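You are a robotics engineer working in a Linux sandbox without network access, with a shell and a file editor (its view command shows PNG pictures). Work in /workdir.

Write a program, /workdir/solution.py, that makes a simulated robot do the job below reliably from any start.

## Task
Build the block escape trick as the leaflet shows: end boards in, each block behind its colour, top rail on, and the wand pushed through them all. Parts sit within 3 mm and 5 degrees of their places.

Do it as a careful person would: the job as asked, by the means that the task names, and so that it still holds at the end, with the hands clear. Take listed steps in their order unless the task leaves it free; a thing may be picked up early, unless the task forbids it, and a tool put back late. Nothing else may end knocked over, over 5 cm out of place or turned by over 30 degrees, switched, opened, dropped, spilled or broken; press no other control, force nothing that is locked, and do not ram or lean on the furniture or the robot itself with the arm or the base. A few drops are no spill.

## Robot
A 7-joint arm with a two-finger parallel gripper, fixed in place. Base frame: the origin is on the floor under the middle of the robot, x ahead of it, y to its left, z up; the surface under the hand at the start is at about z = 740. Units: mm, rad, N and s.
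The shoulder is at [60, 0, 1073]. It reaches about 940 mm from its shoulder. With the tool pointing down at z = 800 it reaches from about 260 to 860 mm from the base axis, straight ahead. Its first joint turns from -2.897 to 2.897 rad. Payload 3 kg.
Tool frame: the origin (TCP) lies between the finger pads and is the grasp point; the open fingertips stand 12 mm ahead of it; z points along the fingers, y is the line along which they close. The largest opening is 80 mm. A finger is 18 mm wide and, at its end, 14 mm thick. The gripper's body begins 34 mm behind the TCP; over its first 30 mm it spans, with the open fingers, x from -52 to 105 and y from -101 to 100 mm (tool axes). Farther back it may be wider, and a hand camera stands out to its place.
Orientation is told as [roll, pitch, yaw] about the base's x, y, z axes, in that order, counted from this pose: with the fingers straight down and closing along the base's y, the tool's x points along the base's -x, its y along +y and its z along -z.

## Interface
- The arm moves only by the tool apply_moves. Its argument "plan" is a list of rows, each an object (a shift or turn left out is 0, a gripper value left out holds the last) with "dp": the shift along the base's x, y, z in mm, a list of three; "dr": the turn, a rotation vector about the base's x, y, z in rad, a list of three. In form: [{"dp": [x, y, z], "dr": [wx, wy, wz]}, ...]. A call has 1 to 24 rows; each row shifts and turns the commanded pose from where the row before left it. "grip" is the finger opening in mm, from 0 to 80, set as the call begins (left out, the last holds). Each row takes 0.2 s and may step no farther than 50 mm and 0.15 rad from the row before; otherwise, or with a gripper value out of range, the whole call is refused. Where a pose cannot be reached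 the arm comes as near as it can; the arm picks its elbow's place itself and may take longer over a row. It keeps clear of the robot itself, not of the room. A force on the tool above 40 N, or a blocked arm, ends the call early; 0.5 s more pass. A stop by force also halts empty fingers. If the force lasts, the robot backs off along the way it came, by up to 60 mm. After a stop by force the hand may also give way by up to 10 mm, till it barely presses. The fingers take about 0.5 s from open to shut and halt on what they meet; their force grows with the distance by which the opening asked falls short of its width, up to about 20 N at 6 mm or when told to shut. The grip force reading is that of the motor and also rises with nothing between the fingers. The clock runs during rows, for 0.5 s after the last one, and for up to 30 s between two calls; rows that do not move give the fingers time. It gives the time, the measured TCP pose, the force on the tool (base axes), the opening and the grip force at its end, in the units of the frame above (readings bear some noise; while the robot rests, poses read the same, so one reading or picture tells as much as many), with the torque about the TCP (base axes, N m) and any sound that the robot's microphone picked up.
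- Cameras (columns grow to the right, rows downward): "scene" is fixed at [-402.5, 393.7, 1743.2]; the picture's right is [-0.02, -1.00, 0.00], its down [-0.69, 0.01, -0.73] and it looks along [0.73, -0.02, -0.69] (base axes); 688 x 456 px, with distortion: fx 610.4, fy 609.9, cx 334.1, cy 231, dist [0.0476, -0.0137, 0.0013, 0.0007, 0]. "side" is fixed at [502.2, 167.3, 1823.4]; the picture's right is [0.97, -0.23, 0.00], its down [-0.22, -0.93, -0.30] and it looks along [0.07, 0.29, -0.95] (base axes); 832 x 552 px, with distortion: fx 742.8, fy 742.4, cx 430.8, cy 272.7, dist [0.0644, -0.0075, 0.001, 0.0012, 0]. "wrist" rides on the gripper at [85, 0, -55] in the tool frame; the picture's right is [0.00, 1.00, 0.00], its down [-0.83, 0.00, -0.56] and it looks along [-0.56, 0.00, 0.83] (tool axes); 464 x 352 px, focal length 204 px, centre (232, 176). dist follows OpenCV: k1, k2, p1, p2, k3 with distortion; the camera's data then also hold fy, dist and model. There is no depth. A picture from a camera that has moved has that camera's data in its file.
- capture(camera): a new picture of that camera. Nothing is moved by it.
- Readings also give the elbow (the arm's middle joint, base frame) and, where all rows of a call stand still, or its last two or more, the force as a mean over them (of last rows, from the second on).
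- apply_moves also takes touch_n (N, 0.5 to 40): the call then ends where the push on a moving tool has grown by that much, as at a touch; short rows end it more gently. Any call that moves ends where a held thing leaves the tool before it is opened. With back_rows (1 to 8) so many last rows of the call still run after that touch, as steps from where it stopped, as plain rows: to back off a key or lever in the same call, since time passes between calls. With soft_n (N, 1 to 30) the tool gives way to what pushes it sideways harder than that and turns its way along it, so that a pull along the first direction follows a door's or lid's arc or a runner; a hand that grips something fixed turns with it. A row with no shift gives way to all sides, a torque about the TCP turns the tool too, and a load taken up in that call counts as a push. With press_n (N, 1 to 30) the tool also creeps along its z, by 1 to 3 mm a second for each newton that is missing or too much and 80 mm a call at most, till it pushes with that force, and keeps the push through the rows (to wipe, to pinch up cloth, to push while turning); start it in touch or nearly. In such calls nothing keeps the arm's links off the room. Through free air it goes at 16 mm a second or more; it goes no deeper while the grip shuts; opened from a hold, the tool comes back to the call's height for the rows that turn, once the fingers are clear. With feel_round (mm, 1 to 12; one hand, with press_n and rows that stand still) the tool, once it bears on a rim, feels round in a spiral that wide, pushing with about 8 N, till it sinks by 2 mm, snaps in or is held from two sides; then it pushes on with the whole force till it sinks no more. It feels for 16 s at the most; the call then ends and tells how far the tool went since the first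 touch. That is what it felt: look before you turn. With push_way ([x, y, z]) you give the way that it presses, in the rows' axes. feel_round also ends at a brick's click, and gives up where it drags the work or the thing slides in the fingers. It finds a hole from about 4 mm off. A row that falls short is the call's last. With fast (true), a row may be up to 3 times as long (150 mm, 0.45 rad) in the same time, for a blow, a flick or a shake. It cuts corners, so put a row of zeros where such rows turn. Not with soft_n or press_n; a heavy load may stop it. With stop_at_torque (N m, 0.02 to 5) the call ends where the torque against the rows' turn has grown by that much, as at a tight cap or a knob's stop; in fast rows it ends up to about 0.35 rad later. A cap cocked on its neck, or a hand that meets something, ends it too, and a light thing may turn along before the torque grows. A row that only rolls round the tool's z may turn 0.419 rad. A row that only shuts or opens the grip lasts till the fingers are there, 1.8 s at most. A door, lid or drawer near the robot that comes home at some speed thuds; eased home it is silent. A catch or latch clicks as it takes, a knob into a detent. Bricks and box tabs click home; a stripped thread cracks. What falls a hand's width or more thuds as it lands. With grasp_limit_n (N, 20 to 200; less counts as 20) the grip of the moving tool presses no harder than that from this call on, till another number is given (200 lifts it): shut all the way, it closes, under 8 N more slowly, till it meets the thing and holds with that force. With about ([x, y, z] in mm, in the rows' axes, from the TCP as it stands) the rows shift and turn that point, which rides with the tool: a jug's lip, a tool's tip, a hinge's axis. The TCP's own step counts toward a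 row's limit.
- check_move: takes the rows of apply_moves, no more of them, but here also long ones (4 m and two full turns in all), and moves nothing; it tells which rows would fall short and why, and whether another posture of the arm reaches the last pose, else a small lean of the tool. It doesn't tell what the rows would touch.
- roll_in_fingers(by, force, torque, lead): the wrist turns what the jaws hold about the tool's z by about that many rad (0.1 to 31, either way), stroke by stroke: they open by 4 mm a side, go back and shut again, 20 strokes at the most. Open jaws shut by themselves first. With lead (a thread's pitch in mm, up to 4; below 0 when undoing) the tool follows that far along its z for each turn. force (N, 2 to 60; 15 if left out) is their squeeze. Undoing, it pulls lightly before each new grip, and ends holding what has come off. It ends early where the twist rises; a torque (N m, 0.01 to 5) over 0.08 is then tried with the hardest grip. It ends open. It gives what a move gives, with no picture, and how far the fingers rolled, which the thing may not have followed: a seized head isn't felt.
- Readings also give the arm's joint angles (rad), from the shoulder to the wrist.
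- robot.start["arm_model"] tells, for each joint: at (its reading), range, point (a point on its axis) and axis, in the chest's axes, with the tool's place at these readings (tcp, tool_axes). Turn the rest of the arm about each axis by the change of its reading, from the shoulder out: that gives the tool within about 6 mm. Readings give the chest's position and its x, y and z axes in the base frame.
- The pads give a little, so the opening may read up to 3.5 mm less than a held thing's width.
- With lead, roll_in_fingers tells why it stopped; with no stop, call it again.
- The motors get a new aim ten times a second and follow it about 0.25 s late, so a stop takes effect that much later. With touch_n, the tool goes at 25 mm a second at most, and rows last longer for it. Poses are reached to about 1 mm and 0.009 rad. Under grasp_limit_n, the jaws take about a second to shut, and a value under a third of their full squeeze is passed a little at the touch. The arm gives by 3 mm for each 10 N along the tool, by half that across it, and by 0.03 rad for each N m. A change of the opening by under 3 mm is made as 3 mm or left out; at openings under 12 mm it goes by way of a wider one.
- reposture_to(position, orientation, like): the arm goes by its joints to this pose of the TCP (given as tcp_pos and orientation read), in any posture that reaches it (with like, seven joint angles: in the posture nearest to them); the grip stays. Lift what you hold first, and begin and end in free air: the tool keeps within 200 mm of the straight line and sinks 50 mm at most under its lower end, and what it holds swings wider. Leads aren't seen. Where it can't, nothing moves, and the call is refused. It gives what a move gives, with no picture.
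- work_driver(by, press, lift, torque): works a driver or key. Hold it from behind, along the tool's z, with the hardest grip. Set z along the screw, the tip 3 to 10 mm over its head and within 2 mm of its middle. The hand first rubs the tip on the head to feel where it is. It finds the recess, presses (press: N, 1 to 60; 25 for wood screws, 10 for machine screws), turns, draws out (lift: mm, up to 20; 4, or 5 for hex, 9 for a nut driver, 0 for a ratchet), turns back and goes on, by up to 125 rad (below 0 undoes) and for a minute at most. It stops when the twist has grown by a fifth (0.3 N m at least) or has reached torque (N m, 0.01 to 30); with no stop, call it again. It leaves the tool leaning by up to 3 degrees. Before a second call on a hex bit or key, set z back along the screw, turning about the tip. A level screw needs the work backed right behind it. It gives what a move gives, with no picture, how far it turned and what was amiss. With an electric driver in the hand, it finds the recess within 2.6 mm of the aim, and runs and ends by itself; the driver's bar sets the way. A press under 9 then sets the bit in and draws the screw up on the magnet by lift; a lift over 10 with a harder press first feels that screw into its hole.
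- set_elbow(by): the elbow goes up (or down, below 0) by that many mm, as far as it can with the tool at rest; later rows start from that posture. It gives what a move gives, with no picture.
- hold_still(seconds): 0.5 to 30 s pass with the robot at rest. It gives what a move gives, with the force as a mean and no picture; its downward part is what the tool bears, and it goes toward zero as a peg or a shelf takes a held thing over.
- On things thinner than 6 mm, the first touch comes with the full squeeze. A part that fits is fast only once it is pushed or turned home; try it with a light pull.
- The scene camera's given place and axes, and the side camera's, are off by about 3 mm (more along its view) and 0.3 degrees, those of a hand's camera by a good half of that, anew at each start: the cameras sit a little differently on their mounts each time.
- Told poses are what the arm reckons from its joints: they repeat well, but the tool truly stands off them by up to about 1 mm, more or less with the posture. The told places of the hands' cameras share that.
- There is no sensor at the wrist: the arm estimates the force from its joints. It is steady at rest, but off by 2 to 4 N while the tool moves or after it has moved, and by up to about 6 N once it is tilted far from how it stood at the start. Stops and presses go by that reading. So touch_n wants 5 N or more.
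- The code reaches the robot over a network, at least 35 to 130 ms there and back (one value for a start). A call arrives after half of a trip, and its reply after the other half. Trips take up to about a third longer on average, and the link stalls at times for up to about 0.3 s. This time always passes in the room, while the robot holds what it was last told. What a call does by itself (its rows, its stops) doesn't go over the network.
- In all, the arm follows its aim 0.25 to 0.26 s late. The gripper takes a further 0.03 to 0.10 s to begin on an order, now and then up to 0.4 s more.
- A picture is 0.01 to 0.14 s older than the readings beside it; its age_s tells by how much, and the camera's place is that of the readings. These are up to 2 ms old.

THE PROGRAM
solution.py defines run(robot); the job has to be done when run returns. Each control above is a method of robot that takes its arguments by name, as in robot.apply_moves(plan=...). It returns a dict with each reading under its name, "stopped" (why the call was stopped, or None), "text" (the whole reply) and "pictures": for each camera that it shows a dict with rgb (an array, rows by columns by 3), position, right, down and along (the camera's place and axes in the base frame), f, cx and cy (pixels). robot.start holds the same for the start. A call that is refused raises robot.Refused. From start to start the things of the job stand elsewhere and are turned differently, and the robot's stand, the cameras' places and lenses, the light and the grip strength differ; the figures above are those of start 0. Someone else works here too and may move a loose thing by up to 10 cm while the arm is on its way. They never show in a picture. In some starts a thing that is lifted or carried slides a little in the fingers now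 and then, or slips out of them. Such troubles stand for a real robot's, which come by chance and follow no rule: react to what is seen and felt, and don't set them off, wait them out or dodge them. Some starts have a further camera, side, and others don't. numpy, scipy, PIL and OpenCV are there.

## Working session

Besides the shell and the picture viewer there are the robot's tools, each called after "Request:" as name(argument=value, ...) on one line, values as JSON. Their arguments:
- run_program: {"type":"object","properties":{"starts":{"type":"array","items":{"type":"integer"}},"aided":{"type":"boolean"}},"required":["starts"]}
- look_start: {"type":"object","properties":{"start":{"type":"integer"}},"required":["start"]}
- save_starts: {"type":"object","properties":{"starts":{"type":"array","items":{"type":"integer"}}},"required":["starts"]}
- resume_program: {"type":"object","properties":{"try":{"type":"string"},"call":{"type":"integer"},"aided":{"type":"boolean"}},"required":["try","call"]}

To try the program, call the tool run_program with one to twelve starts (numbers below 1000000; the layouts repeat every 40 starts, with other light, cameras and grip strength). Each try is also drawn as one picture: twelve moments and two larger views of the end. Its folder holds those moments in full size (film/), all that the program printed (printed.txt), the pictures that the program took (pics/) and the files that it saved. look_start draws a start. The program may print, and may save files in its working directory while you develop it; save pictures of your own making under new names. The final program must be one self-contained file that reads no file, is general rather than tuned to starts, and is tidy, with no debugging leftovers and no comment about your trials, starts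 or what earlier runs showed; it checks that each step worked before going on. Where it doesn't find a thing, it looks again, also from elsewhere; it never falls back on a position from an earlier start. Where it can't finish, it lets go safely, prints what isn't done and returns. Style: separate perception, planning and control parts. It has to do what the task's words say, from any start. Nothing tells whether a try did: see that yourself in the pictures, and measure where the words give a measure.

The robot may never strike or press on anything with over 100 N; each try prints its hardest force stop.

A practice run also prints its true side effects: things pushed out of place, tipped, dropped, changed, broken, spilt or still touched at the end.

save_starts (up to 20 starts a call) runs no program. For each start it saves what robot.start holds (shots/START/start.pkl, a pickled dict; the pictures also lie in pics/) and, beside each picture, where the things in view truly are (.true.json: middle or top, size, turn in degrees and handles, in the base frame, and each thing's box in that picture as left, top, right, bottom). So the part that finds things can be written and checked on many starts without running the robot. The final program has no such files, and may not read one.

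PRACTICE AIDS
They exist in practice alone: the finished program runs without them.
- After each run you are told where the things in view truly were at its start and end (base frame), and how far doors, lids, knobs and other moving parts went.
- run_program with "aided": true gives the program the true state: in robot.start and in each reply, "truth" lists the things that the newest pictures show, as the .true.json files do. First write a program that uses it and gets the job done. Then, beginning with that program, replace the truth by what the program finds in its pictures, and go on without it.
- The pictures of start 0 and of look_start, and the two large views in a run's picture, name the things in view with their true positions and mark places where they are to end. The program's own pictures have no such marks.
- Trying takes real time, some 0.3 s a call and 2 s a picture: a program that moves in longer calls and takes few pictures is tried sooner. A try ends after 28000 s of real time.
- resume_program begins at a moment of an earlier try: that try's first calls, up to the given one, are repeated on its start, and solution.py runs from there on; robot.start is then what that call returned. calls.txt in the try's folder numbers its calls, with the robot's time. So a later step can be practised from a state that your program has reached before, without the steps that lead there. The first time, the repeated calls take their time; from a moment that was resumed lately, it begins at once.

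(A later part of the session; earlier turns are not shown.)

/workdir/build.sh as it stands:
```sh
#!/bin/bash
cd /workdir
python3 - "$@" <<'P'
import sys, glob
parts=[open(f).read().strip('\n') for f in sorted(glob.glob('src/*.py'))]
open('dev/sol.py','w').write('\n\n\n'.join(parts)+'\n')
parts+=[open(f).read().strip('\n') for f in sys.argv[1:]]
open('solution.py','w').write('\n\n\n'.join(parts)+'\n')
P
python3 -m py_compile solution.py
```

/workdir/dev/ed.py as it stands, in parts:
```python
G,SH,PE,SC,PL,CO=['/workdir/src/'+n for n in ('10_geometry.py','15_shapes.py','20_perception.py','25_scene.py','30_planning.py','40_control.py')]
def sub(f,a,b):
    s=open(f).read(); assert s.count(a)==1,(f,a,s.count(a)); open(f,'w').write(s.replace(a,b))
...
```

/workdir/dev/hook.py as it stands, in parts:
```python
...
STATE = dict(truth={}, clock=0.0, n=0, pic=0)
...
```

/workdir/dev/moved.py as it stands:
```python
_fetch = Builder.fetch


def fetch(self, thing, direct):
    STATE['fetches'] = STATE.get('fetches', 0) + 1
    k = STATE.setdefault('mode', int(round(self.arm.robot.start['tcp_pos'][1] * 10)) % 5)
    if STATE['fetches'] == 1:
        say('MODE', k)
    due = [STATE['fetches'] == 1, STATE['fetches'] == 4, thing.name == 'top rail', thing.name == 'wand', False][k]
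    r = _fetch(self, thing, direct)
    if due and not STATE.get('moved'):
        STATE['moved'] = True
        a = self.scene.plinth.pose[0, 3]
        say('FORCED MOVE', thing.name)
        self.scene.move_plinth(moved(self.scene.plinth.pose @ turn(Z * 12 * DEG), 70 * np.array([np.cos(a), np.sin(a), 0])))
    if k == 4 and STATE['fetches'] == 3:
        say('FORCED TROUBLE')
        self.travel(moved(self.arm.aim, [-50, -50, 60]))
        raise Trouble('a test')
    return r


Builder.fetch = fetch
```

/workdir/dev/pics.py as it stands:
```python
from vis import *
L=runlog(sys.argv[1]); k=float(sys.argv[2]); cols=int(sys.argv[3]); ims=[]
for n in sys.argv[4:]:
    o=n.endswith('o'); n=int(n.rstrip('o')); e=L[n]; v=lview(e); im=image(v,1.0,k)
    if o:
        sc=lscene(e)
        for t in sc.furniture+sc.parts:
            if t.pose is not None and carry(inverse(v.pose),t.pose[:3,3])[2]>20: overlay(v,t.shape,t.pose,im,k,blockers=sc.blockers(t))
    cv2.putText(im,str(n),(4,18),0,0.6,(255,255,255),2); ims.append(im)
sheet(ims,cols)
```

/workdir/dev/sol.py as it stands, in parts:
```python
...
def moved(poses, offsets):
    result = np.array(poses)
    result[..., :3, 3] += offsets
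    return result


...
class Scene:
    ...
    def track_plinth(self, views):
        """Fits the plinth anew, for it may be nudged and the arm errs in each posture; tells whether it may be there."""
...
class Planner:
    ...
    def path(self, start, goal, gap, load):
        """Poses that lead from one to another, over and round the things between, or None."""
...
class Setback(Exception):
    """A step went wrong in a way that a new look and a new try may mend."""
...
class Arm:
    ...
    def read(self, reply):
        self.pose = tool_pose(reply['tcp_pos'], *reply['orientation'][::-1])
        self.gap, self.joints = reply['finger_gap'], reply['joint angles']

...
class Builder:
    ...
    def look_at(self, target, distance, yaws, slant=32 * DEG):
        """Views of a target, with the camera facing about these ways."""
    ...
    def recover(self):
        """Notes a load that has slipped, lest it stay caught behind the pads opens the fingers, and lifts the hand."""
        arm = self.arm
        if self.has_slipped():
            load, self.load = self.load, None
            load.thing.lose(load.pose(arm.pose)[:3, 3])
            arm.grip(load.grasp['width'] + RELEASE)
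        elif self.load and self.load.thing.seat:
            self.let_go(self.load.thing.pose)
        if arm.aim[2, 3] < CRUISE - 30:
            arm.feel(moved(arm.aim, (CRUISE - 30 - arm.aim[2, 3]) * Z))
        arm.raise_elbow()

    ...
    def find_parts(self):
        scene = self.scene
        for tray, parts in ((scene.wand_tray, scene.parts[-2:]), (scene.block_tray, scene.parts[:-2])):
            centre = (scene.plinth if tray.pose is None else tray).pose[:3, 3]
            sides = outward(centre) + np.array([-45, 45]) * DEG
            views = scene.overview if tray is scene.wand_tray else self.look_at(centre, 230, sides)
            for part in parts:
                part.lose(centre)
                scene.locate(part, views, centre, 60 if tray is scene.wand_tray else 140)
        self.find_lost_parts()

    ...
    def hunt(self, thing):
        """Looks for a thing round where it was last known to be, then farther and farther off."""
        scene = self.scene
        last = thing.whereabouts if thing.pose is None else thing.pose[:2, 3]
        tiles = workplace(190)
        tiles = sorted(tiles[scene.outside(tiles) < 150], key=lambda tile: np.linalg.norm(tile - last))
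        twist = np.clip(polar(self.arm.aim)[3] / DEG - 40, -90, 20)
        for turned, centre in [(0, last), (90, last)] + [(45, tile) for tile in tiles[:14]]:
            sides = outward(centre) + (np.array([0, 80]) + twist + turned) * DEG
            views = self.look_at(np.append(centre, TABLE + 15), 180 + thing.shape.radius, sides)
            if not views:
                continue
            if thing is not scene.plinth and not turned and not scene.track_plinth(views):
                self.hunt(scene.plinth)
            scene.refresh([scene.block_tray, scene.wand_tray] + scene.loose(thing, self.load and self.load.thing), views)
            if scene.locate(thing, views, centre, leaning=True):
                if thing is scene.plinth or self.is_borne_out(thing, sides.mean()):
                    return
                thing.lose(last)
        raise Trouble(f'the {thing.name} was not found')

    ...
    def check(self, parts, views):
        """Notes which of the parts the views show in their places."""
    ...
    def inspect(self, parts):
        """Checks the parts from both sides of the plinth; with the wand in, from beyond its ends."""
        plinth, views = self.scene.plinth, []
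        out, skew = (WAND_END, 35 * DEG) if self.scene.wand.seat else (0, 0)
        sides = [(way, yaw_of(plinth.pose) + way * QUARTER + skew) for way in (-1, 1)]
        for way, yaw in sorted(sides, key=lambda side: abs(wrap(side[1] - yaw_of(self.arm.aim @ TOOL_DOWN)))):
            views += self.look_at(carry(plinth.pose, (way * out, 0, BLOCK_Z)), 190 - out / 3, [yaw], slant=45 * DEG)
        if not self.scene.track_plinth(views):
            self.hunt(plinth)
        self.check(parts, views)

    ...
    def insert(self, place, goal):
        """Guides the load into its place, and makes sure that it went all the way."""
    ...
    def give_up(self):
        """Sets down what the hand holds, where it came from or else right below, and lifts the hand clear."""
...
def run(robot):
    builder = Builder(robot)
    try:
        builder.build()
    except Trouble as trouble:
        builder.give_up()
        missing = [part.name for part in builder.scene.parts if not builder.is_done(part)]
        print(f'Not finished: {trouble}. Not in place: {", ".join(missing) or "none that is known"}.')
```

```bash
cd /workdir && cat src/10_geometry.py src/15_shapes.py
```

```text
"""Builds the block escape trick: end boards, blocks, top rail, wand.

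Geometry    poses, boxes, and the shapes of the parts and of the hand
Perception  finds things in pictures and fits their shapes to the edges seen
Planning    chooses grasps, places, viewpoints and paths that are clear and within reach
Control     moves the arm, and runs and checks the steps of the job

Lengths are in mm, angles in rad; a pose is a 4 x 4 matrix in the base frame.
"""
import contextlib
import functools
import itertools

import cv2
import numpy as np
from scipy.spatial import ConvexHull
from scipy.spatial.transform import Rotation


# ======================================================================================
# Geometry
# ======================================================================================

X, Y, Z = np.eye(3)
DEG = np.pi / 180
TABLE = 740.0


def unit(v):
    return v / np.maximum(np.linalg.norm(v, axis=-1, keepdims=True), 1e-9)


def wrap(angle, period=2 * np.pi):
    return (angle + period / 2) % period - period / 2


def shift(x=0.0, y=0.0, z=0.0):
    pose = np.eye(4)
    pose[:3, 3] = x, y, z
    return pose


def turn(rotation_vector):
    pose = np.eye(4)
    pose[:3, :3] = cv2.Rodrigues(np.asarray(rotation_vector, float))[0]
    return pose


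def upright(x, y, z, yaw):
    return shift(x, y, z) @ turn(Z * yaw)


def frame(x_axis, y_axis, z_axis, origin):
    pose = np.eye(4)
    pose[:3] = np.column_stack([x_axis, y_axis, z_axis, origin])
    return pose


def inverse(pose):
    return np.linalg.inv(pose)


def carry(pose, points):
    return np.asarray(points, float) @ pose[:3, :3].T + pose[:3, 3]


def yaw_of(pose):
    return np.arctan2(pose[1, 0], pose[0, 0])


def difference(start, end):
    """The shift and the rotation vector, in base axes, that lead from one pose to another."""
    return end[:3, 3] - start[:3, 3], Rotation.from_matrix(end[:3, :3] @ start[:3, :3].T).as_rotvec()


def displaced(pose, move, spin):
    """The pose, shifted and turned about its own origin."""
    result = turn(spin) @ pose
    result[:3, 3] = pose[:3, 3] + move
    return result


def moved(poses, offsets):
    result = np.array(poses)
    result[..., :3, 3] += offsets
    return result


def apart(a, b):
    """The distance and the angle between two poses."""
    move, spin = difference(a, b)
    return np.linalg.norm(move), np.linalg.norm(spin)


class Boxes:
    """A set of oriented boxes."""

    def __init__(self, poses=(), halves=()):
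        self.poses = np.reshape(poses, (-1, 4, 4)).astype(float)
        self.halves = np.reshape(halves, (-1, 3)).astype(float)

    @staticmethod
    def spanning(*spans):
        """Boxes given as (x0, x1, y0, y1, z0, z1)."""
        spans = np.reshape(spans, (-1, 3, 2))
        return Boxes([shift(*s.mean(1)) for s in spans], np.ptp(spans, axis=2) / 2)

    @staticmethod
    def rod(x0, x1, radius):
        """A round bar along x, as an octagon."""
        slab = Boxes.spanning((x0, x1, -radius, radius, -0.4 * radius, 0.4 * radius))
        return sum((slab.at(turn(X * k * np.pi / 4)) for k in range(4)), Boxes())

    def __add__(self, other):
        return Boxes(np.concatenate([self.poses, other.poses]), np.concatenate([self.halves, other.halves]))

    def at(self, pose):
        return Boxes(pose @ self.poses, self.halves)

    def grown(self, margin):
        return Boxes(self.poses, np.maximum(self.halves + margin, 0.01))

    def corners(self):
        signs = np.array(list(itertools.product((-1, 1), repeat=3)))
        local = signs * self.halves[:, None]
        return (local @ self.poses[:, :3, :3].transpose(0, 2, 1) + self.poses[:, None, :3, 3]).reshape(-1, 3)

    def hide(self, points, eye):
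        """Which of the points cannot be seen from the eye."""
        axes, centres = self.poses[:, :3, :3], self.poses[:, None, :3, 3]
        origin, ray = (points - centres) @ axes, (eye - points) @ axes
        ray[np.abs(ray) < 1e-9] = 1e-9
        a, b = (-self.halves[:, None] - origin) / ray, (self.halves[:, None] - origin) / ray
        enter, leave = np.minimum(a, b).max(2), np.maximum(a, b).min(2)
        return ((enter < leave) & (leave > 0) & (enter < 1)).any(0)

    def clearance(self, poses, others, far=30.0):
        """For these boxes at each of the poses, the gap to the others, up to far."""
        poses = np.reshape(poses, (-1, 4, 4))
        result = np.full(len(poses), far, np.float32)
        into_others = inverse(others.poses)[:, :3].astype(np.float32)
        own_halves, other_halves = self.halves.T.astype(np.float32), others.halves.T.astype(np.float32)
        reach = np.linalg.norm(own_halves, axis=0)[:, None] + np.float32(far)
        for first in range(0, len(poses), 400):
            mine = (poses[first:first + 400, None] @ self.poses).astype(np.float32)
            offsets = np.array([mine[..., 3] @ into_others[:, axis].T for axis in range(3)])
            outside = np.maximum(np.abs(offsets) - other_halves[:, None, None], 0)
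            n, m, k = np.nonzero((outside * outside).sum(0) < reach ** 2)
            axes = np.ascontiguousarray((into_others[k, :, :3] @ mine[n, m, :3, :3]).T)
            np.minimum.at(result, first + n, separation(axes, offsets[:, n, m, k], own_halves[:, m], other_halves[:, k]))
        return result


def separation(axes, offset, a, b):
    """The widest gap along any separating axis between boxes of halves a, given in the frames of boxes of halves b."""
    size, one, two = np.abs(axes), [1, 2, 0], [2, 0, 1]
    along_a = np.abs((axes * offset).sum(1)) - a - (size * b).sum(1)
    along_b = np.abs(offset) - b - (size * a[:, None]).sum(0)
    across = (np.abs(offset[two] * axes[:, one] - offset[one] * axes[:, two]) - b[one] * size[:, two] - b[two] * size[:, one]
              - a[one, None] * size[two] - a[two, None] * size[one] - 0.01) / np.sqrt(np.maximum(1 - axes * axes, 1e-6))
    return np.maximum(np.maximum(along_a, along_b).max(0), across.max((0, 1)))


# The hand, in the tool frame.
TOOL_DOWN = np.diag([-1.0, 1.0, -1.0, 1.0])
CAMERA_TILT = np.arcsin(0.563)
CAMERA_MOUNT = frame(Y, [-np.cos(CAMERA_TILT), 0, -np.sin(CAMERA_TILT)],
                     [-np.sin(CAMERA_TILT), 0, np.cos(CAMERA_TILT)], [85, 0, -55])
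HAND_BODY = (Boxes.spanning((-28, 28, -101, 101, -100, -36), (-52, 0, -40, 40, -100, -44),
                            (28, 80, -15, 15, -110, -66), (-55, 55, -55, 55, -290, -100))
             + Boxes.spanning((-22, 22, -14, 14, -34, -5)).at(CAMERA_MOUNT))
PALM = Boxes.spanning((-28, 21, -101, 101, -100, -36))  # as the camera sees it, past its rounded edge
MAX_GAP = 80.0


def fingers(gap, wider=0.0):
    """The fingers at an opening, or all the room that they take between it and a wider one."""
    g, h = gap / 2, (gap + wider) / 2
    one = Boxes.spanning((-9, 9, g, h + 14, -9, 12), (-10.5, 10.5, g + 2, h + 20, -19, -9),
                         (-10.5, 10.5, g + 5, h + 27, -36, -19))
    return one + one.at(turn(Z * np.pi))


def tool_pose(position, yaw, pitch=0.0, roll=0.0):
    """A pose of the tool; a pitch above 0 raises the camera's side."""
    return shift(*position) @ turn(Z * yaw) @ turn(Y * pitch) @ turn(X * roll) @ TOOL_DOWN
# What a camera sees of a thing is told by samples: points on its edges, and spots of known colour.
# A sample has a worth where just one of its two faces is seen (outline), and one where both are (crease).
SAMPLE = np.dtype([('point', 'f4', 3), ('tangent', 'f4', 3), ('face', 'f4', 3), ('other', 'f4', 3),
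                   ('radius', 'f4'), ('outline', 'f4'), ('crease', 'f4')])


def samples(points, tangent, face, other, radius=0.0, outline=1.0, crease=0.5):
    result = np.zeros(len(points), SAMPLE)
    result['point'] = points - radius * (np.asarray(face) + other)
    for key, value in zip(SAMPLE.names[1:], (tangent, face, other, radius, outline, crease)):
        result[key] = value
    return result


def line(start, end, step, *faces, **kind):
    count = max(2, round(np.linalg.norm(end - start) / step))
    shares = (np.arange(count)[:, None] + 0.7) / (count + 0.4)
    return samples(start + shares * (end - start), unit(end - start), *faces, **kind)


def ring(centre, face, radius, count, rounding=0.0):
    """A circle on a face or, with a rounding, the end of a rod."""
    angles = (np.arange(count)[:, None] + 0.5) * 2 * np.pi / count
    out = np.cos(angles) * Y + np.sin(angles) * np.cross(face, Y)
    return samples(centre + radius * out, np.cross(face, out), face, out if rounding else face, rounding,
                   crease=0.0 if rounding else 1.0)


def rectangle(length, width, x=0.0):
    return np.array([(-1, -1), (1, -1), (1, 1), (-1, 1)]) * (length / 2, width / 2) + (x, 0)


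def sides(polygon):
    """The sides of a polygon as (start, end, normal); the normals point out if it runs anticlockwise."""
    corners = np.column_stack([polygon, np.zeros(len(polygon))])
    return [(a, b, np.cross(unit(b - a), Z)) for a, b in zip(corners, np.roll(corners, -1, 0))]


def rim(polygon, z, step, face=Z, **kind):
    return np.concatenate([line(a + Z * z, b + Z * z, step, face, out, **kind) for a, b, out in sides(polygon)])


def border(polygon, z, step, face=Z):
    """A rim that counts only while its face is seen."""
    return np.concatenate([line(a + Z * z, b + Z * z, step, face, face, crease=1.0) for a, b, _ in sides(polygon)])


def prism(polygon, height, step, radius=1.0):
    walls = sides(polygon)
    edges = [rim(polygon, way * height / 2, step, way * Z, radius=radius) for way in (-1, 1)]
    for (_, corner, out), (_, _, next_out) in zip(walls, walls[1:] + walls[:1]):
        convex = float(np.cross(out, next_out)[2] > 0)
        edges.append(line(corner - Z * height / 2, corner + Z * height / 2, step, out, next_out,
                          radius=radius * convex, outline=convex))
    return np.concatenate(edges)


def spots(xs, ys, zs, face=Z, worth=1.0):
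    return samples(np.array(list(itertools.product(xs, ys, zs)), float), 0, face, face, crease=worth)


def halo(edges, distance):
    """Spots just outside the outline, where the thing's own colour speaks against it."""
    points = edges['point'] + distance * (edges['face'] + edges['other'])
    return samples(points, 0, edges['face'], edges['other'], outline=-1.0, crease=0.0)


def placed(group, pose):
    group = group.copy()
    group['point'] = carry(pose, group['point'])
    for key in ('tangent', 'face', 'other'):
        group[key] = group[key] @ pose[:3, :3].T
    return group


class Shape:
    """A kind of thing.

    solids bound it; edges and colours are its samples, and telling weighs the colours against the edges.
    It looks the same after half a turn about each of the flips.
    Its rests are the directions in it that may point up when it lies flat; its leans, when it is propped on something.
    Its lookalikes are the changes of pose that leave most of its edges where they were.
    It is searched for on a grid of that step, and counts as seen from the least rating on.
    """

    def __init__(self, solids, edges, colours, step, least, flips=(Z,), rests=(Z,), leans=(), telling=0.5):
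        self.solids, self.step, self.least = solids, step, least
        self.edges = np.concatenate(edges)
        self.colours = {name: np.concatenate(groups) for name, groups in colours.items()}
        self.colour_worth = telling * len(self.edges) / sum(map(len, self.colours.values()))
        self.symmetries = [np.eye(4)] + [turn(axis * np.pi) for axis in flips]
        self.rests, self.leans = ([self.standing(unit(up)) for up in ups] for ups in (rests, leans))
        self.radius = np.linalg.norm(solids.corners(), axis=1).max()
        self.lookalikes, self.convex = [np.eye(4)], len(solids.poses) == 1

    def standing(self, up):
        """The pose in which that direction points up, and the lowest corner is at the height 0."""
        pose = turn(unit(np.cross(up, Z)) * np.arccos(up[2]))
        return shift(z=-self.solids.at(pose).corners()[:, 2].min()) @ pose

    def nearest(self, pose, other):
        """Of the poses that symmetry makes the same as this one, that which is turned most like the other."""
        return max((pose @ symmetry for symmetry in self.symmetries), key=lambda p: np.sum(p[:3, :3] * other[:3, :3]))

    def distance(self, pose, other):
        return apart(self.nearest(pose, other), other)


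ROUNDING = 1.7  # samples on rounded edges lie up to this deep in their solids


def joined(members, step, least):
    """One shape made of several, given with their poses, less the samples that are hidden from most sides."""
    solids = sum((shape.solids.at(pose) for shape, pose in members), Boxes())
    eyes = [300 * np.array([np.cos(side), np.sin(side), 1.3]) for side in np.arange(8) * np.pi / 4]

    def exposed(group, pose):
        group = placed(group, pose)
        return group[np.mean([solids.grown(-ROUNDING).hide(group['point'], eye) for eye in eyes], axis=0) < 0.7]

    colours = {}
    for shape, pose in members:
        for colour, group in shape.colours.items():
            colours.setdefault(colour, []).append(exposed(group, pose))
    return Shape(solids, [exposed(shape.edges, pose) for shape, pose in members], colours, step, least, flips=(), telling=1.0)


QUARTER = np.pi / 2
CUBE, PITCH = 32.0, 36.0
POCKET_X = (np.arange(6) - 2.5) * PITCH
SLOT_X, DOT_Y, PLINTH_TOP = 117.5, -33.0, 15.0
SHOULDER_Z = 14.5
WAND_END, WAND_RADIUS, WAND_BAND = 147.0, 6.0, 112.0
LONG_LEANS = [Z + slope * X for slope in (0.09, 0.18, 0.29, 0.42)]

# How high the parts sit in the plinth's frame.
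BLOCK_Z, BOARD_Z = PLINTH_TOP + 11, PLINTH_TOP + 16
RAIL_Z, WAND_Z = BOARD_Z + SHOULDER_Z + 6.2, BLOCK_Z - 1


def bore(centre, length):
    """The chamfered mouths of a hole for the wand."""
    return np.concatenate([ring(centre + way * X * (length / 2 - depth), way * X, radius, count)
                           for way in (-1, 1) for radius, depth, count in ((6.9, 1.4, 18), (8.4, 0, 8))])


def block_shape(colour):
    edges = prism(rectangle(CUBE, CUBE), CUBE, 4)
    faces = [placed(spots((-10, 10), (-10, 10), [CUBE / 2]), turn(r * QUARTER)) for r in (0 * X, X, 2 * X, -X, Y, -Y)]
    shape = Shape(Boxes([shift()], [CUBE / 2] * 3), [edges, bore(0 * X, CUBE)],
                  {colour: faces + [halo(prism(rectangle(CUBE, CUBE), CUBE, 16), 6)]}, step=8, least=0.22,
                  flips=(X, Y, Z), rests=(Z, X), leans=(Z + 0.4 * Y, Z + Y, Z + 0.4 * X, Z + X, X + 0.4 * Z), telling=2.5)
    shape.symmetries += [symmetry @ turn(X * QUARTER) for symmetry in shape.symmetries]
    shape.lookalikes += [turn(Y * QUARTER), turn(Z * QUARTER)]
    return shape


def board_shape():
    half = [(22, -28.5), (22, SHOULDER_Z), (10, SHOULDER_Z), (10, 28.5)]
    edges = placed(prism(np.array(half + [(-y, z) for y, z in half[::-1]]), 12, 4, 1.4), frame(Y, Z, X, (0, 0, 0)))
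    faces = [spots([0], (-16, 16), [SHOULDER_Z]), spots([0], (-5, 5), [28.5])]
    for way in (-1, 1):
        faces += [spots([6 * way], (-15, 15), (-20, -5, 9), way * X), spots([6 * way], [0], [20], way * X),
                  spots([0], [22 * way], (-18, -4, 9), way * Y)]
    return Shape(Boxes.spanning((-6, 6, -22, 22, -28.5, SHOULDER_Z), (-6, 6, -10, 10, SHOULDER_Z, 28.5)),
                 [edges, bore(Z * (BLOCK_Z - BOARD_Z), 12)], {'oak': faces}, step=5, least=0.15,
                 rests=(Z, X, Y), leans=[X + slope * axis for axis in (Y, Z) for slope in (-0.8, -0.35, 0.35, 0.8)], telling=0.3)


def rail_shape():
    edges = prism(rectangle(268, 38), 12, 7)
    mortises = [border(rectangle(14, 22, x), way * 6, 3, way * Z) for x in (-SLOT_X, SLOT_X) for way in (-1, 1)]
    along = np.linspace(-100, 100, 8)
    faces = [spots(along, (-10, 10), [6 * way], way * Z) for way in (-1, 1)]
    faces += [spots(along, [19 * way], [0], way * Y) for way in (-1, 1)]
    return Shape(Boxes.spanning((-134, 134, -19, 19, -6, 6)), [edges] + mortises,
                 {'teak': faces + [halo(edges[3::8], 7)]}, step=8, least=0.3, flips=(X, Y, Z),
                 rests=(Z, Y), leans=LONG_LEANS + [Z + 0.35 * Y, Z + 0.8 * Y])


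def wand_shape():
    r = WAND_RADIUS
    edges = [line(r * (a + b) - X * (WAND_END - r), r * (a + b) + X * (WAND_END - r), 6, a, b, radius=r, crease=0.0)
             for a in (Y, -Y) for b in (Z, -Z)]
    for way in (-1, 1):
        band = ring(way * X * WAND_BAND, X, r, 16)
        band['face'] = band['other'] = unit(band['point'] * (0, 1, 1))
        edges += [band, ring(way * X * WAND_END, way * X, r, 32, rounding=3.7)]

    def core(xs, ys=(0,), worth=1.0):
        return [spots(end * np.array(xs), ys, [0], way * Z, worth) for way in (-1, 1) for end in (-1, 1)]

    colours = {'black': core(np.linspace(7, 105, 8), worth=1.5), 'white': core([130], (-16, 16), -1.5),
               'ivory': core(np.linspace(116, 144, 8), worth=1.5) + core((151, 154), worth=-1.5)}
    shape = Shape(Boxes.rod(-WAND_END, WAND_END, r), edges, colours, step=7, least=0.22, leans=LONG_LEANS)
    shape.symmetries = [flip @ turn(X * roll * DEG) for flip in shape.symmetries for roll in range(0, 360, 10)]
    shape.convex = True
    return shape


def plinth_shape(dots=('vivid',) * 6):
    top = rim(rectangle(274, 94), PLINTH_TOP, 10, radius=1.6)
    edges = [top, rim(rectangle(214.6, 34.6)[::-1], PLINTH_TOP, 9, radius=1.0)]
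    edges += [rim(rectangle(14.6, 46.6, x)[::-1], PLINTH_TOP, 5, radius=1.0) for x in (-SLOT_X, SLOT_X)]
    edges += [ring(np.array([x, DOT_Y, PLINTH_TOP + 0.2]), Z, 7.9, 14) for x in POCKET_X]
    wood = [spots(np.linspace(-125, 125, 8), [33], [PLINTH_TOP]), spots((-122, 122), [-35], [PLINTH_TOP]),
            spots(POCKET_X, [0], [PLINTH_TOP]), halo(top[2::5], 14)]
    colours = {'walnut': wood}
    for x, colour in zip(POCKET_X, dots):
        colours.setdefault(colour, []).append(spots([x], [DOT_Y], [PLINTH_TOP], worth=3.0))
    shape = Shape(Boxes.spanning((-140, 140, -50, 50, -15, PLINTH_TOP)), edges, colours, step=16, least=0.3, flips=())
    shape.lookalikes = [shift(x) @ turn(Z * angle) for x in (0, -PITCH, PITCH) for angle in (0, np.pi)]
    return shape


def tray_shape(length, width, felt, *fittings):
    """A shallow tray; its origin is on the table."""
    x, y, wall, height = length / 2, width / 2, 6, 12.5
    solids = Boxes.spanning((-x, x, -y, y, 0, 6), (-x, wall - x, -y, y, 0, height), (x - wall, x, -y, y, 0, height),
                            (-x, x, -y, wall - y, 0, height), (-x, x, y - wall, y, 0, height), *fittings)
    outer = rim(rectangle(length, width), height, 12)
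    floor = spots(np.linspace(18 - x, x - 18, 6), np.linspace(15 - y, y - 15, 5), [6])
    return Shape(solids, [outer, border(rectangle(length - 2 * wall, width - 2 * wall), height, 12)],
                 {felt: [floor, halo(outer[1::4], 8)]}, step=20, least=0.25)


def basket_shape():
    """The washing basket with its load; its origin is on the table."""
    outer = rim(rectangle(300, 230), 85, 14)
    outer = outer[(np.abs(outer['point'][:, :2]) < (125, 90)).any(1)]
    lip = halo(outer[::2], -5)
    return Shape(Boxes.spanning((-150, 150, -115, 115, 0, 85), (-130, 130, -95, 95, 85, 148)), [outer],
                 {'grey': [samples(lip['point'] + 5 * Z, 0, Z, Z, crease=1.0), halo(outer[1::3], 12)],
                  'red': [spots((-50, 0, 50), (-35, 35), [70])]}, step=30, least=0.35)


def leaflet_shape():
    """The leaflet on its stand; its origin is on the table, under the middle of its lower edge."""
    sheet = turn(X * 63 * DEG) @ shift(y=148.5)
    outer = rim(rectangle(420, 297), 0, 16)
    paper = [spots(np.linspace(-195, 195, 7), np.linspace(-135, 135, 6), [0]), halo(outer[2::4], 18)]
    return Shape(Boxes.spanning((-210, 210, -148.5, 148.5, -3, 0)).at(sheet) + Boxes.spanning((-210, 210, 70, 193, 0, 135)),
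                 [placed(outer, sheet)], {'white': [placed(group, sheet) for group in paper]}, step=40, least=0.4, flips=())


BLOCKS = {colour: block_shape(colour) for colour in ('yellow', 'red', 'green', 'blue', 'orange', 'purple')}
BOARD, RAIL, WAND, PLINTH = board_shape(), rail_shape(), wand_shape(), plinth_shape()
BLOCK_TRAY = tray_shape(220, 215, 'grey')
WAND_TRAY = tray_shape(320, 115, 'baize', (-91, -79, -45, 45, 6, 16), (79, 91, -45, 45, 6, 16))
BASKET, LEAFLET = basket_shape(), leaflet_shape()
```

```bash
cd /workdir && cat src/20_perception.py; cat dev/ed.py; cat dev/summ.py
```

```text
# ======================================================================================
# Perception
# ======================================================================================

LINEAR = ((np.arange(256) / 255) ** 2.2).astype(np.float32)
DARKEST = 0.004
OAK = np.array([1.48, 1.0, 0.49], np.float32)

# Colour in white light; how much white glare may add to it; its spread; its least and greatest log brightness.
PALETTE = {
    'yellow': ((1.0, 0.7, 0.025), 0.1, 0.04, -3, 9),
    'red': ((1.0, 0.048, 0.06), 0.3, 0.045, -4, 9),
    'green': ((0.11, 1.0, 0.27), 0.25, 0.045, -4.3, 9),
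    'blue': ((0.033, 0.17, 1.0), 0.4, 0.05, -4, 9),
    'orange': ((1.0, 0.23, 0.018), 0.12, 0.035, -3.5, 9),
    'purple': ((0.41, 0.15, 1.0), 0.5, 0.045, -3.5, 9),
    'oak': ((1.0, 0.625, 0.26), 0.25, 0.035, -2.5, 9),
    'teak': ((1.0, 0.49, 0.15), 0.05, 0.03, -2.5, 0.7),
    'walnut': ((1.0, 0.46, 0.26), 2.5, 0.035, -3.5, -0.5),
    'baize': ((0.25, 1.0, 0.67), 1.5, 0.05, -9, -1.4),
    'black': ((1.0, 1.0, 1.0), 0.0, 0.05, -9, -1.3),
    'grey': ((1.0, 0.92, 0.75), 9.0, 0.03, -1.8, 9),
    'ivory': ((1.0, 0.88, 0.68), 9.0, 0.04, -1.5, 9),
    'white': ((1.0, 0.95, 0.86), 9.0, 0.035, -0.3, 9),
}


def pick(image, pixels, outside=cv2.BORDER_REPLICATE):
    """The values of an image at these pixels, which have any shape (..., 2)."""
    flat = np.asarray(pixels, np.float32).reshape(-1, 2)
    padded = np.concatenate([flat, np.zeros((1024 - len(flat) % 1024, 2), np.float32)]).reshape(-1, 1024, 2)
    values = cv2.remap(image, padded, None, cv2.INTER_LINEAR, borderMode=outside)
    return values.reshape((-1,) + image.shape[2:])[:len(flat)].reshape(pixels.shape[:-1] + image.shape[2:])


def blurred(image, sigma):
    return cv2.GaussianBlur(image, (0, 0), sigma)


def chroma(light):
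    """Hue and saturation as a point of a plane that has white at its origin."""
    roots = np.sqrt(np.asarray(light, np.float32))
    return roots / roots.sum(-1, keepdims=True) @ np.array([[0.866, 0.5], [-0.866, 0.5], [0, -1]], np.float32)


def hue_chart(colour):
    """How well each cell of the chroma plane suits a colour, with glare on it or warmed by light from the table."""
    light, glare, spread = PALETTE[colour][:3]
    warmths = np.linspace(0, 0.8, 5) if colour in BLOCKS else [0]
    shades = chroma([(np.array(light) + white) * OAK ** warmth
                     for warmth in warmths for white in glare * np.linspace(0, 1, 16) ** 2])
    cells = np.stack(np.meshgrid(*[np.arange(2 * CHART) / CHART - 1] * 2), -1)
    miss = np.min([((cells - shade) ** 2).sum(2) for shade in shades], axis=0)
    return np.exp(-0.5 * miss / spread ** 2).astype(np.float32)


CHART = 80
CHARTS = {colour: hue_chart(colour) for colour in PALETTE}


def colour_cast(views):
    """The colour of the light, from the table, which is the commonest warm colour in the pictures."""
    light = np.concatenate([view.light[20:220:3, 100:360:3].reshape(-1, 3) for view in views]) + 0.1 * DARKEST
    warmth = np.log(light[:, 1] / light[:, 2])
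    table = light[warmth > np.percentile(warmth, 85) - 0.3]
    return np.median(table / table[:, 1:2], axis=0) / OAK


class View:
    """A picture of the hand's camera, with the places of the camera and of the hand with what it holds."""

    def __init__(self, picture, tool, gap, mount, cast=1.0, held=Boxes()):
        axes = np.column_stack([picture[key] for key in ('right', 'down', 'along')])
        self.told = frame(*Rotation.from_matrix(axes).as_matrix().T, picture['position'])
        self.pose = self.told @ mount
        self.tool, self.cast = tool, cast
        self.focal = picture['f']
        self.centre = np.array([picture['cx'], picture['cy']]) - 0.5
        self.light = LINEAR[picture['rgb']]
        self.size = np.array(self.light.shape[1::-1])
        self.hand = (fingers(gap) + PALM + held).at(tool)
        self.free = self.beside_hand()
        self.level = np.median(self.light[self.free > 0].mean(1))

    @property
    def eye(self):
        return self.pose[:3, 3]

    def pixels(self, seen):
        """The pixels of points that are given in the camera's frame."""
        return seen[..., :2] * (self.focal / np.maximum(seen[..., 2:], 1)) + self.centre.astype(seen.dtype)

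    def project(self, points):
        return self.pixels(carry(inverse(self.pose), points))

    def frames(self, pixels, margin=3):
        return ((pixels > margin) & (pixels < self.size - 1 - margin)).all(-1)

    def beside_hand(self):
        free = np.ones(self.light.shape[:2], np.float32)
        for corners in self.project(self.hand.grown(1.0).corners()).reshape(-1, 8, 2):
            cv2.fillConvexPoly(free, cv2.convexHull(np.round(corners).astype(np.int32)), 0)
        return free

    def mismatch(self, points, other, other_points):
        """How unlike some points look here and others look in another view: 0 if alike, 1 if unrelated."""
        a, b = (pick(np.dstack([np.log(blurred(view.light, 0.7) + DARKEST), view.free]), view.project(seen), cv2.BORDER_CONSTANT)
                for view, seen in ((self, points), (other, other_points)))
        both = np.minimum(a[:, 3], b[:, 3]) > 0.99
        if both.sum() < 50:
            return 1.0
        return 1 - np.corrcoef(*((light[both, :3] - light[both, :3].mean(0)).ravel() for light in (a, b)))[0, 1]

    def hues(self):
        """For each pixel, its cell in the hue charts and its log brightness."""
        light = blurred(self.light, 0.8) / np.float32(self.cast * self.level) + 0.01
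        return (chroma(light) + 1) * CHART, np.log(light.mean(2))

    def likeness(self, colour):
        """How well each pixel has that colour, from 0 to 1."""
        if colour == 'vivid':
            return np.max([self.likeness(name) for name in BLOCKS], axis=0)
        cells, brightness = self.hues()
        beyond = brightness - np.clip(brightness, *PALETTE[colour][3:])
        return pick(CHARTS[colour], cells) * np.exp(-0.5 * (beyond / 0.3) ** 2)

    def evidence(self, colour, sigma):
        """A blurred map of a colour or, without one, of the edges' doubled angle; then whether it is in sight."""
        return self.layers(colour, 2 ** (round(2 * np.log2(np.clip(sigma, 0.7, 16))) / 2))

    @functools.lru_cache(maxsize=30)
    def layers(self, colour, sigma):
        if colour:
            layers = [blurred(self.likeness(colour), sigma)]
        else:
            smooth = np.log(blurred(self.light, sigma) + DARKEST)
            dx, dy = (cv2.Sobel(smooth, -1, k, 1 - k, scale=(sigma + 0.5) / 8) for k in (1, 0))
            xx, xy, yy = ((first * second) @ np.ones(3, np.float32) for first, second in ((dx, dx), (dx, dy), (dy, dy)))
            layers = [layer / (xx + yy + 0.15 ** 2) for layer in (yy - xx, -2 * xy)]
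        return cv2.merge([layer * self.free for layer in layers] + [self.free])


def worth_of(group, eyes):
    """The worth of the samples as seen from these eyes, which are given in the same frame."""
    a, b = (eyes @ group[key].T - (group['point'] * group[key]).sum(1) for key in ('face', 'other'))
    squareness = np.minimum(a, b) / np.linalg.norm(eyes, axis=1, keepdims=True)
    return np.clip(4 * squareness - 0.6, 0, 1) * group['crease'] + (a * b < 0) * group['outline']


def rate(shape, poses, views, blur, thin=1, blockers=Boxes()):
    """For each pose: how much the pictures speak for the shape there, and the worth of the samples in sight."""
    gain, sight = np.zeros((2, len(poses)))
    for view in views:
        seen = (inverse(view.pose) @ poses).astype(np.float32)
        depth = seen[:, 2, 3]
        margin = -shape.radius * view.focal / np.maximum(depth, 1)[:, None]
        chosen = np.nonzero((depth > 0) & view.frames(view.pixels(seen[:, :3, 3]), margin))[0]
        for part in np.array_split(chosen, len(chosen) // 1500 + 1) if len(chosen) else ():
            axes, centres = seen[part, :3, :3], seen[part, None, :3, 3]
            eyes = -(centres @ axes)[:, 0]
            sigma = blur * view.focal / max(np.median(depth[chosen]), 60)
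            for colour, group in [(None, shape.edges[::thin]), *shape.colours.items()]:
                points = group['point'] @ axes.transpose(0, 2, 1) + centres
                worth = worth_of(group, eyes) * ~blockers.hide(carry(poses[0], group['point']), view.eye)
                if colour:
                    found = pick(view.evidence(colour, 0.7 * sigma), view.pixels(points), cv2.BORDER_CONSTANT)
                    value = found[..., 0] - (0.7 if colour == 'oak' else 0.35) * (worth > 0) * found[..., 1]
                    worth = worth * shape.colour_worth
                else:
                    run = group['tangent'] @ axes.transpose(0, 2, 1)
                    u, v = (run[..., k] * points[..., 2] - points[..., k] * run[..., 2] for k in (0, 1))
                    size = u * u + v * v + 1e-6
                    out = group['radius'][:, None] * unit(group['face'] + group['other']) @ axes.transpose(0, 2, 1)
                    found = pick(view.evidence(None, sigma), view.pixels(points + out), cv2.BORDER_CONSTANT)
                    value = ((u * u - v * v) * found[..., 0] + 2 * u * v * found[..., 1]) / size - 0.2 * found[..., 2]
                    worth = worth * thin
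                gain[part] += (worth * value).sum(1)
                sight[part] += (np.maximum(worth, 0) * found[..., -1]).sum(1)
    return gain, sight


def spun(poses, changes):
    """Each pose with each change, a shift and then a turn about its own origin, as an array (poses, changes, 4, 4)."""
    result = np.repeat(poses[:, None], len(changes), axis=1)
    result[..., :3, :3] = Rotation.from_rotvec(changes[:, 3:]).as_matrix() @ result[..., :3, :3]
    result[..., :3, 3] += changes[:, :3]
    return result


# Three ways each in which a pose may change, as rows of a shift and a turn.
SLIDING, TIPPING = np.eye(6)[[0, 1, 5]], np.eye(6)[[2, 3, 4]]


def steps_of(shape, freedom, sizes):
    """All mixtures of steps of these sizes in three ways; a turn is measured by how far the shape's corners go."""
    return np.array(list(itertools.product(sizes, repeat=3))) @ freedom / np.repeat([1, shape.radius], 3)


def resting_poses(shape, places, step, rests):
    """Ways for the shape to lie on the table at these places, turned in steps that move its corners by about step."""
    poses, moves = [], np.column_stack([places, np.full(len(places), TABLE), np.zeros((len(places), 3))])
    for rest in rests:
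        halves = shape.distance(rest, turn(Z * np.pi) @ rest)[1] < 0.1
        period = np.pi if halves else 2 * np.pi
        angles = np.linspace(0, period, int(period * max(shape.radius / step, 3)) + 1, endpoint=False)
        poses.append(spun(np.array([turn(Z * angle) @ rest for angle in angles]), moves).reshape(-1, 4, 4))
    return np.concatenate(poses)


def disc(centre, radius, step):
    grid = np.mgrid[-radius:radius + 0.1:step, -radius:radius + 0.1:step].reshape(2, -1).T
    return grid[np.linalg.norm(grid, axis=1) <= radius + 0.1] + centre[:2]


class Ground:
    """The height of the table, or of what stands on it, at each place."""
    CELL, EXTENT = 2.0, 1200.0

    def __init__(self, boxes=Boxes()):
        self.heights = np.full([int(2 * self.EXTENT / self.CELL)] * 2, TABLE, np.float32)
        for corners in sorted(boxes.corners().reshape(-1, 8, 3), key=lambda c: c[:, 2].max()):
            cv2.fillConvexPoly(self.heights, cv2.convexHull(self.cells(corners)), corners[:, 2].max())

    def cells(self, points):
        return np.clip(np.round((points[..., :2] + self.EXTENT) / self.CELL), 0, len(self.heights) - 1).astype(np.int32)

    def under(self, points):
        cells = self.cells(points)
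        return self.heights[cells[..., 1], cells[..., 0]]

    def settle(self, shape, poses):
        """The poses, raised or lowered till the shape lies flat on the ground; long things bridge the gaps."""
        reach = max(shape.solids.halves[0, 0] - 20, 0)
        axis = poses[..., None, :3, 3] + np.arange(-reach, reach + 1, 9)[:, None] * poses[..., None, :3, 0]
        poses[..., 2, 3] = self.under(axis).max(-1) - (poses[..., 2, :3] @ shape.solids.corners().T).min(-1)
        return poses

    def prop(self, shape, poses):
        """The poses, raised or lowered till a corner of the shape stands on the ground."""
        corners = shape.solids.grown(-1).corners() @ poses[:, :3, :3].transpose(0, 2, 1) + poses[:, None, :3, 3]
        poses[:, 2, 3] += (self.under(corners) - corners[..., 2]).max(1) + 1
        return poses


def distinct(shape, poses, gain, count, spacing):
    """The best of the poses, none of them near a better one."""
    order, best = np.argsort(-gain)[:6000], []
    while len(order) and len(best) < count:
        best.append(poses[order[0]])
        change = poses[order] - best[-1]
        unlike = np.abs(change[:, :3, 3]).max(1) + shape.radius * np.abs(change[:, :3, :3]).max((1, 2))
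        order = order[unlike > spacing]
    return np.array(best)


def search(shape, poses, step, views, ground=None, freedoms=(SLIDING,), blockers=Boxes()):
    """The best few of these poses, each improved by ever finer steps in the ways that it is free to change."""
    gain, _ = rate(shape, poses, views, 0.5 * step, 1 + len(shape.edges) // 70, blockers)
    count = np.clip(len(poses) // 200, 8, 600)
    best = distinct(shape, poses, gain, count, 2 * step)
    while step > 0.7:
        step, count = 0.7 * step, max(count // 2, 5)
        for freedom in freedoms:
            tried = spun(best, steps_of(shape, freedom, (0, -step, step)))
            if ground:
                ground.settle(shape, tried)
            gain = rate(shape, tried.reshape(-1, 4, 4), views, 0.5 * step, 2, blockers)[0].reshape(len(best), -1)
            best = tried[range(len(best)), gain.argmax(1)]
        best = distinct(shape, best, gain.max(1), count, 4)
    return best


class Contour:
    """The edges that a shape at a pose shows in a view, and the edges of the picture near them."""

    def __init__(self, shape, pose, view, blockers, reach):
        edges = placed(shape.edges, pose)
        ray = unit(view.eye - edges['point'])
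        facing = np.stack([(ray * edges[key]).sum(1) for key in ('face', 'other')])
        both = facing.min(0) > 0.03
        worth = np.where(both, edges['crease'], edges['outline']) * (facing.max(0) > np.where(edges['crease'], 0.1, 0.03))
        out = edges['face'] + edges['other']
        across = unit(np.cross(ray, edges['tangent']))
        across *= np.where((across * out).sum(1, keepdims=True) < 0, -1, 1)
        points = edges['point'] + edges['radius'][:, None] * np.where(both[:, None], unit(out), across)
        pixels = view.project(points)
        tangents = view.project(points + edges['tangent']) - pixels
        distance = np.linalg.norm(points - view.eye, axis=1)
        keep = (worth > 0) & view.frames(pixels) & (np.linalg.norm(tangents, axis=1) * distance > 0.25 * view.focal)
        keep &= ~(blockers + view.hand.grown(0.7)).hide(points + ray * 1.5, view.eye)
        if not shape.convex:
            keep &= ~shape.solids.at(pose).grown(-0.6).hide(points, view.eye)
        self.view, self.index = view, np.nonzero(keep)[0]
        self.points, self.pixels, self.worth = points[keep], pixels[keep], worth[keep]
        self.tangents = unit(tangents[keep])
        self.normals = self.tangents @ np.array([[0, 1], [-1, 0]])
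        self.offsets, self.strengths = self.steps_across(reach)

    def steps_across(self, reach):
        """How far from each sample the picture has steps of colour (in pixels), and how clear they are."""
        span = np.arange(-reach - 1.5, reach + 1.51, 0.5)
        grid = self.pixels[:, None] + span[:, None] * self.normals[:, None]
        profile = sum(pick(self.view.light, grid + k * self.tangents[:, None]) for k in (-1.3, 0, 1.3)) / 3
        level = profile.mean(1, keepdims=True) + DARKEST
        slope = np.linalg.norm((profile[:, 4:] - profile[:, :-4] + profile[:, 3:-1] - profile[:, 1:-3]) / level, axis=2)
        before, peak, after = slope[:, :-2], slope[:, 1:-1], slope[:, 2:]
        offsets = span[3:-3] + np.clip(0.25 * (after - before) / np.maximum(2 * peak - before - after, 1e-6), -0.3, 0.3)
        return offsets, (peak >= before) * (peak > after) * peak ** 2 / (peak ** 2 + 0.6 ** 2)

    def slopes(self, origin):
        """How the samples move along their normals as the thing moves, and as the camera does."""
        axes = self.view.pose[:3, :3]
        seen = (self.points - self.view.eye) @ axes
        depthwise = -(self.normals * seen[:, :2]).sum(1) / seen[:, 2]
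        own = np.column_stack([self.normals, depthwise]) * self.view.focal / seen[:, 2:]
        base = own @ axes.T
        return np.hstack([base, np.cross(self.points - origin, base), -own, -np.cross(seen, own)])


def slack(shifts, turns, axes=np.eye(3)):
    """The stiffness that holds a pose to within so many mm along, and degrees about, the axes."""
    both = np.kron(np.eye(2), axes)
    return both @ np.diag(np.concatenate([shifts, np.multiply(turns, DEG)]) ** -2.0) @ both.T


RESTING = slack((10, 10, 1), (0.3, 0.3, 10))
ASKEW = slack((10, 10, 6), (15, 15, 10))
RIGID = slack([1e-3] * 3, [1e-4] * 3)


class Fit:
    """The pose of a shape that lays its edges on those of the pictures; the camera's mount may give too."""

    def __init__(self, shape, start, views, stiffness=RESTING, blockers=Boxes(), blur=2.0, mount=RIGID):
        self.pose, self.mount = start, np.zeros(6)
        prior = np.block([[stiffness, np.zeros((6, 6))], [np.zeros((6, 6)), mount]])
        for width in np.geomspace(blur, 0.6, 4 + round(blur)):
            contours = [Contour(shape, self.pose, view, blockers, np.ceil(2.5 * width + 0.5)) for view in views]
            slopes = np.concatenate([c.slopes(self.pose[:3, 3]) for c in contours])
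            offsets, strengths, worth = (np.concatenate([getattr(c, key) for c in contours])
                                         for key in ('offsets', 'strengths', 'worth'))
            so_far = np.concatenate([*difference(start, self.pose), self.mount])
            step = np.zeros(12)
            for _ in range(5):
                chance = strengths * np.exp(-0.5 * ((offsets - (slopes @ step)[:, None]) / width) ** 2)
                found = chance.sum(1)
                aims = (chance * offsets).sum(1) / (found + 1e-9)
                weights = worth * found / (found + 0.3) / max(width, 1.0) ** 2
                information = (slopes.T * weights) @ slopes + prior
                step = np.linalg.solve(information, slopes.T @ (weights * aims) - prior @ so_far)
            self.pose = displaced(self.pose, step[:3], step[3:6])
            self.mount += step[6:]
            for view in views:
                view.pose = view.pose @ shift(*step[6:9]) @ turn(step[9:])
        self.contours, self.misses, self.weights = contours, aims - slopes @ step, weights
        self.seen = worth.sum()
        self.match = (worth * np.minimum(found, 1)).sum() / max(self.seen, 1e-9)
        self.spread = np.sqrt(np.diag(np.linalg.inv(information)))[:6]
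G,SH,PE,SC,PL,CO=['/workdir/src/'+n for n in ('10_geometry.py','15_shapes.py','20_perception.py','25_scene.py','30_planning.py','40_control.py')]
def sub(f,a,b):
    s=open(f).read(); assert s.count(a)==1,(f,a,s.count(a)); open(f,'w').write(s.replace(a,b))
def between(f,a,b,new):
    s=open(f).read(); assert s.count(a)==1,(f,a,s.count(a)); i=s.index(a); j=s.index(b,i) if b else len(s); open(f,'w').write(s[:i]+new+s[j:])
import sys,glob,re
for d in sorted(glob.glob(f'/workdir/runs/{sys.argv[1]}*')):
    try: L=open(d+'/hook.txt').read().split('\n')
    except Exception: print(d,'no log'); continue
    print('==',d.split('/')[-1],L[-2], open(d+'/printed.txt').read().strip()[-200:])
    for i,l in enumerate(L):
        if re.search(r'SETBACK|STOP|CRASH|False|spare|SOUND|Error|VERDICT|EASE|HUNT',l): print('  ',re.sub(r' +',' ',l)[:int(sys.argv[2]) if len(sys.argv)>2 else 170])
```

```bash
cd /workdir && cp -r src src_ctx9 && python3 - <<'P'
import sys; sys.path.insert(0,'dev')
from ed import *
sub(CO,'''"""Notes a load that has slipped, lest it stay caught behind the pads opens the fingers, and lifts the hand."""''','''"""Lifts the hand clear. After a slip the fingers open first, for the load may be caught behind the pads."""''')
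sub(CO,'''        if not self.scene.track_plinth(views):
            self.hunt(plinth)
        self.check(parts, views)''','''        if not views:
            raise Setback('there is no place from which to look at the plinth')
        if not self.scene.track_plinth(views):
            self.hunt(plinth)
        self.check(parts, views)''')
sub(CO,'''            views = scene.overview if tray is scene.wand_tray else self.look_at(centre, 230, sides)
''','''            views = (tray is scene.block_tray and self.look_at(centre, 230, sides)) or scene.overview
''')
sub(CO,'''    except Trouble as trouble:
        builder.give_up()''','''    except (Trouble, np.linalg.LinAlgError) as trouble:
        builder.give_up()''')
P
grep -n "\.contours\|\.misses\b\|\.weights\|\.spread\|\.index\b" src/*.py dev/hook.py dev/vis.py dev/pics.py | cut -c1-150
sed -i "s/k = STATE.setdefault('mode', int(round(self.arm.robot.start\['tcp_pos'\]\[1\] \* 10)) % 5)/k = STATE.setdefault('mode', int(round(self.arm.robot.start['tcp_pos'][1] * 10)) % 5)/" dev/moved.py
grep -h "MODE" runs/023*/hook.txt; ls runs | tail -8; grep -h "tcp_pos" -m1 runs/023*/calls.txt | head
```

```text
src/20_perception.py:295:        self.view, self.index = view, np.nonzero(keep)[0]
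src/20_perception.py:357:        self.contours, self.misses, self.weights = contours, aims - slopes @ step, weights
src/20_perception.py:360:        self.spread = np.sqrt(np.diag(np.linalg.inv(information)))[:6]
src/30_planning.py:182:        self.origin, self.misses = thing.pose @ grasp['pose'], 0
src/30_planning.py:215:        self.hover, self.entry, self.leeway, self.cost, self.misses = hover, entry, leeway, cost, 0
src/40_control.py:336:            if place.anchor and (not self.scene.track_plinth([view]) or place.misses == 3) and not plinth_sought:
src/40_control.py:357:            if self.load.misses < 3 and self.scene.is_shoved(before, self.look(self.load.solids())):
src/40_control.py:366:        goal = moved(goal, np.dot(NUDGES[place.misses % len(NUDGES)], across))
src/40_control.py:383:            place.misses += 1
src/40_control.py:384:            self.load.misses += 1
src/40_control.py:424:        chosen = self.present(thing.places) if direct and self.load.misses < 4 else None
dev/hook.py:67:                event('miss', self.load and self.load.thing, place=a[0].pose, goal=a[1], misses=a[0].misses - 1, at=STATE['felt'])
dev/hook.py:110:wrap_method(Builder, 'insert', lambda b, r, c, place, goal: (event('in', b.load.thing, place=place.pose, goal=goal, misses=place.misse
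dev/vis.py:63:        t=c[0] if len(c)==1 else min(c,key=lambda t:[s for n,p,s in e['poses']][(sc.furniture+sc.parts).index(t)]*1e4+apart(t.pose,P)[0]
[57s c23 p10] MODE 3
[49s c21 p10] MODE 1
[52s c21 p10] MODE 0
[50s c21 p10] MODE 3
[54s c22 p10] MODE 3
[51s c21 p10] MODE 1
022_start118
022_start119
023_start121
023_start134
023_start135
023_start148
023_start155
023_start158
```

```bash
cd /workdir && python3 - <<'P'
import sys; sys.path.insert(0,'dev')
from ed import *
sub(PE,"self.view, self.index = view, np.nonzero(keep)[0]","self.view = view")
sub(PE,"        self.contours, self.misses, self.weights = contours, aims - slopes @ step, weights\n","")
sub(PE,"\n        self.spread = np.sqrt(np.diag(np.linalg.inv(information)))[:6]","")
s=open('dev/moved.py').read()
s=s.replace("due = [STATE['fetches'] == 1, STATE['fetches'] == 4, thing.name == 'top rail', thing.name == 'wand', False][k]","due = k == 3 and thing.name == 'wand'")
s=s.replace("if k == 4 and STATE['fetches'] == 3:","if k != 3 and STATE['fetches'] == [1, 3, 4, 0, 2][k]:")
open('dev/moved4.py','w').write(s)
P
./build.sh dev/hook.py dev/moved4.py && echo ok
```

```text
ok
```

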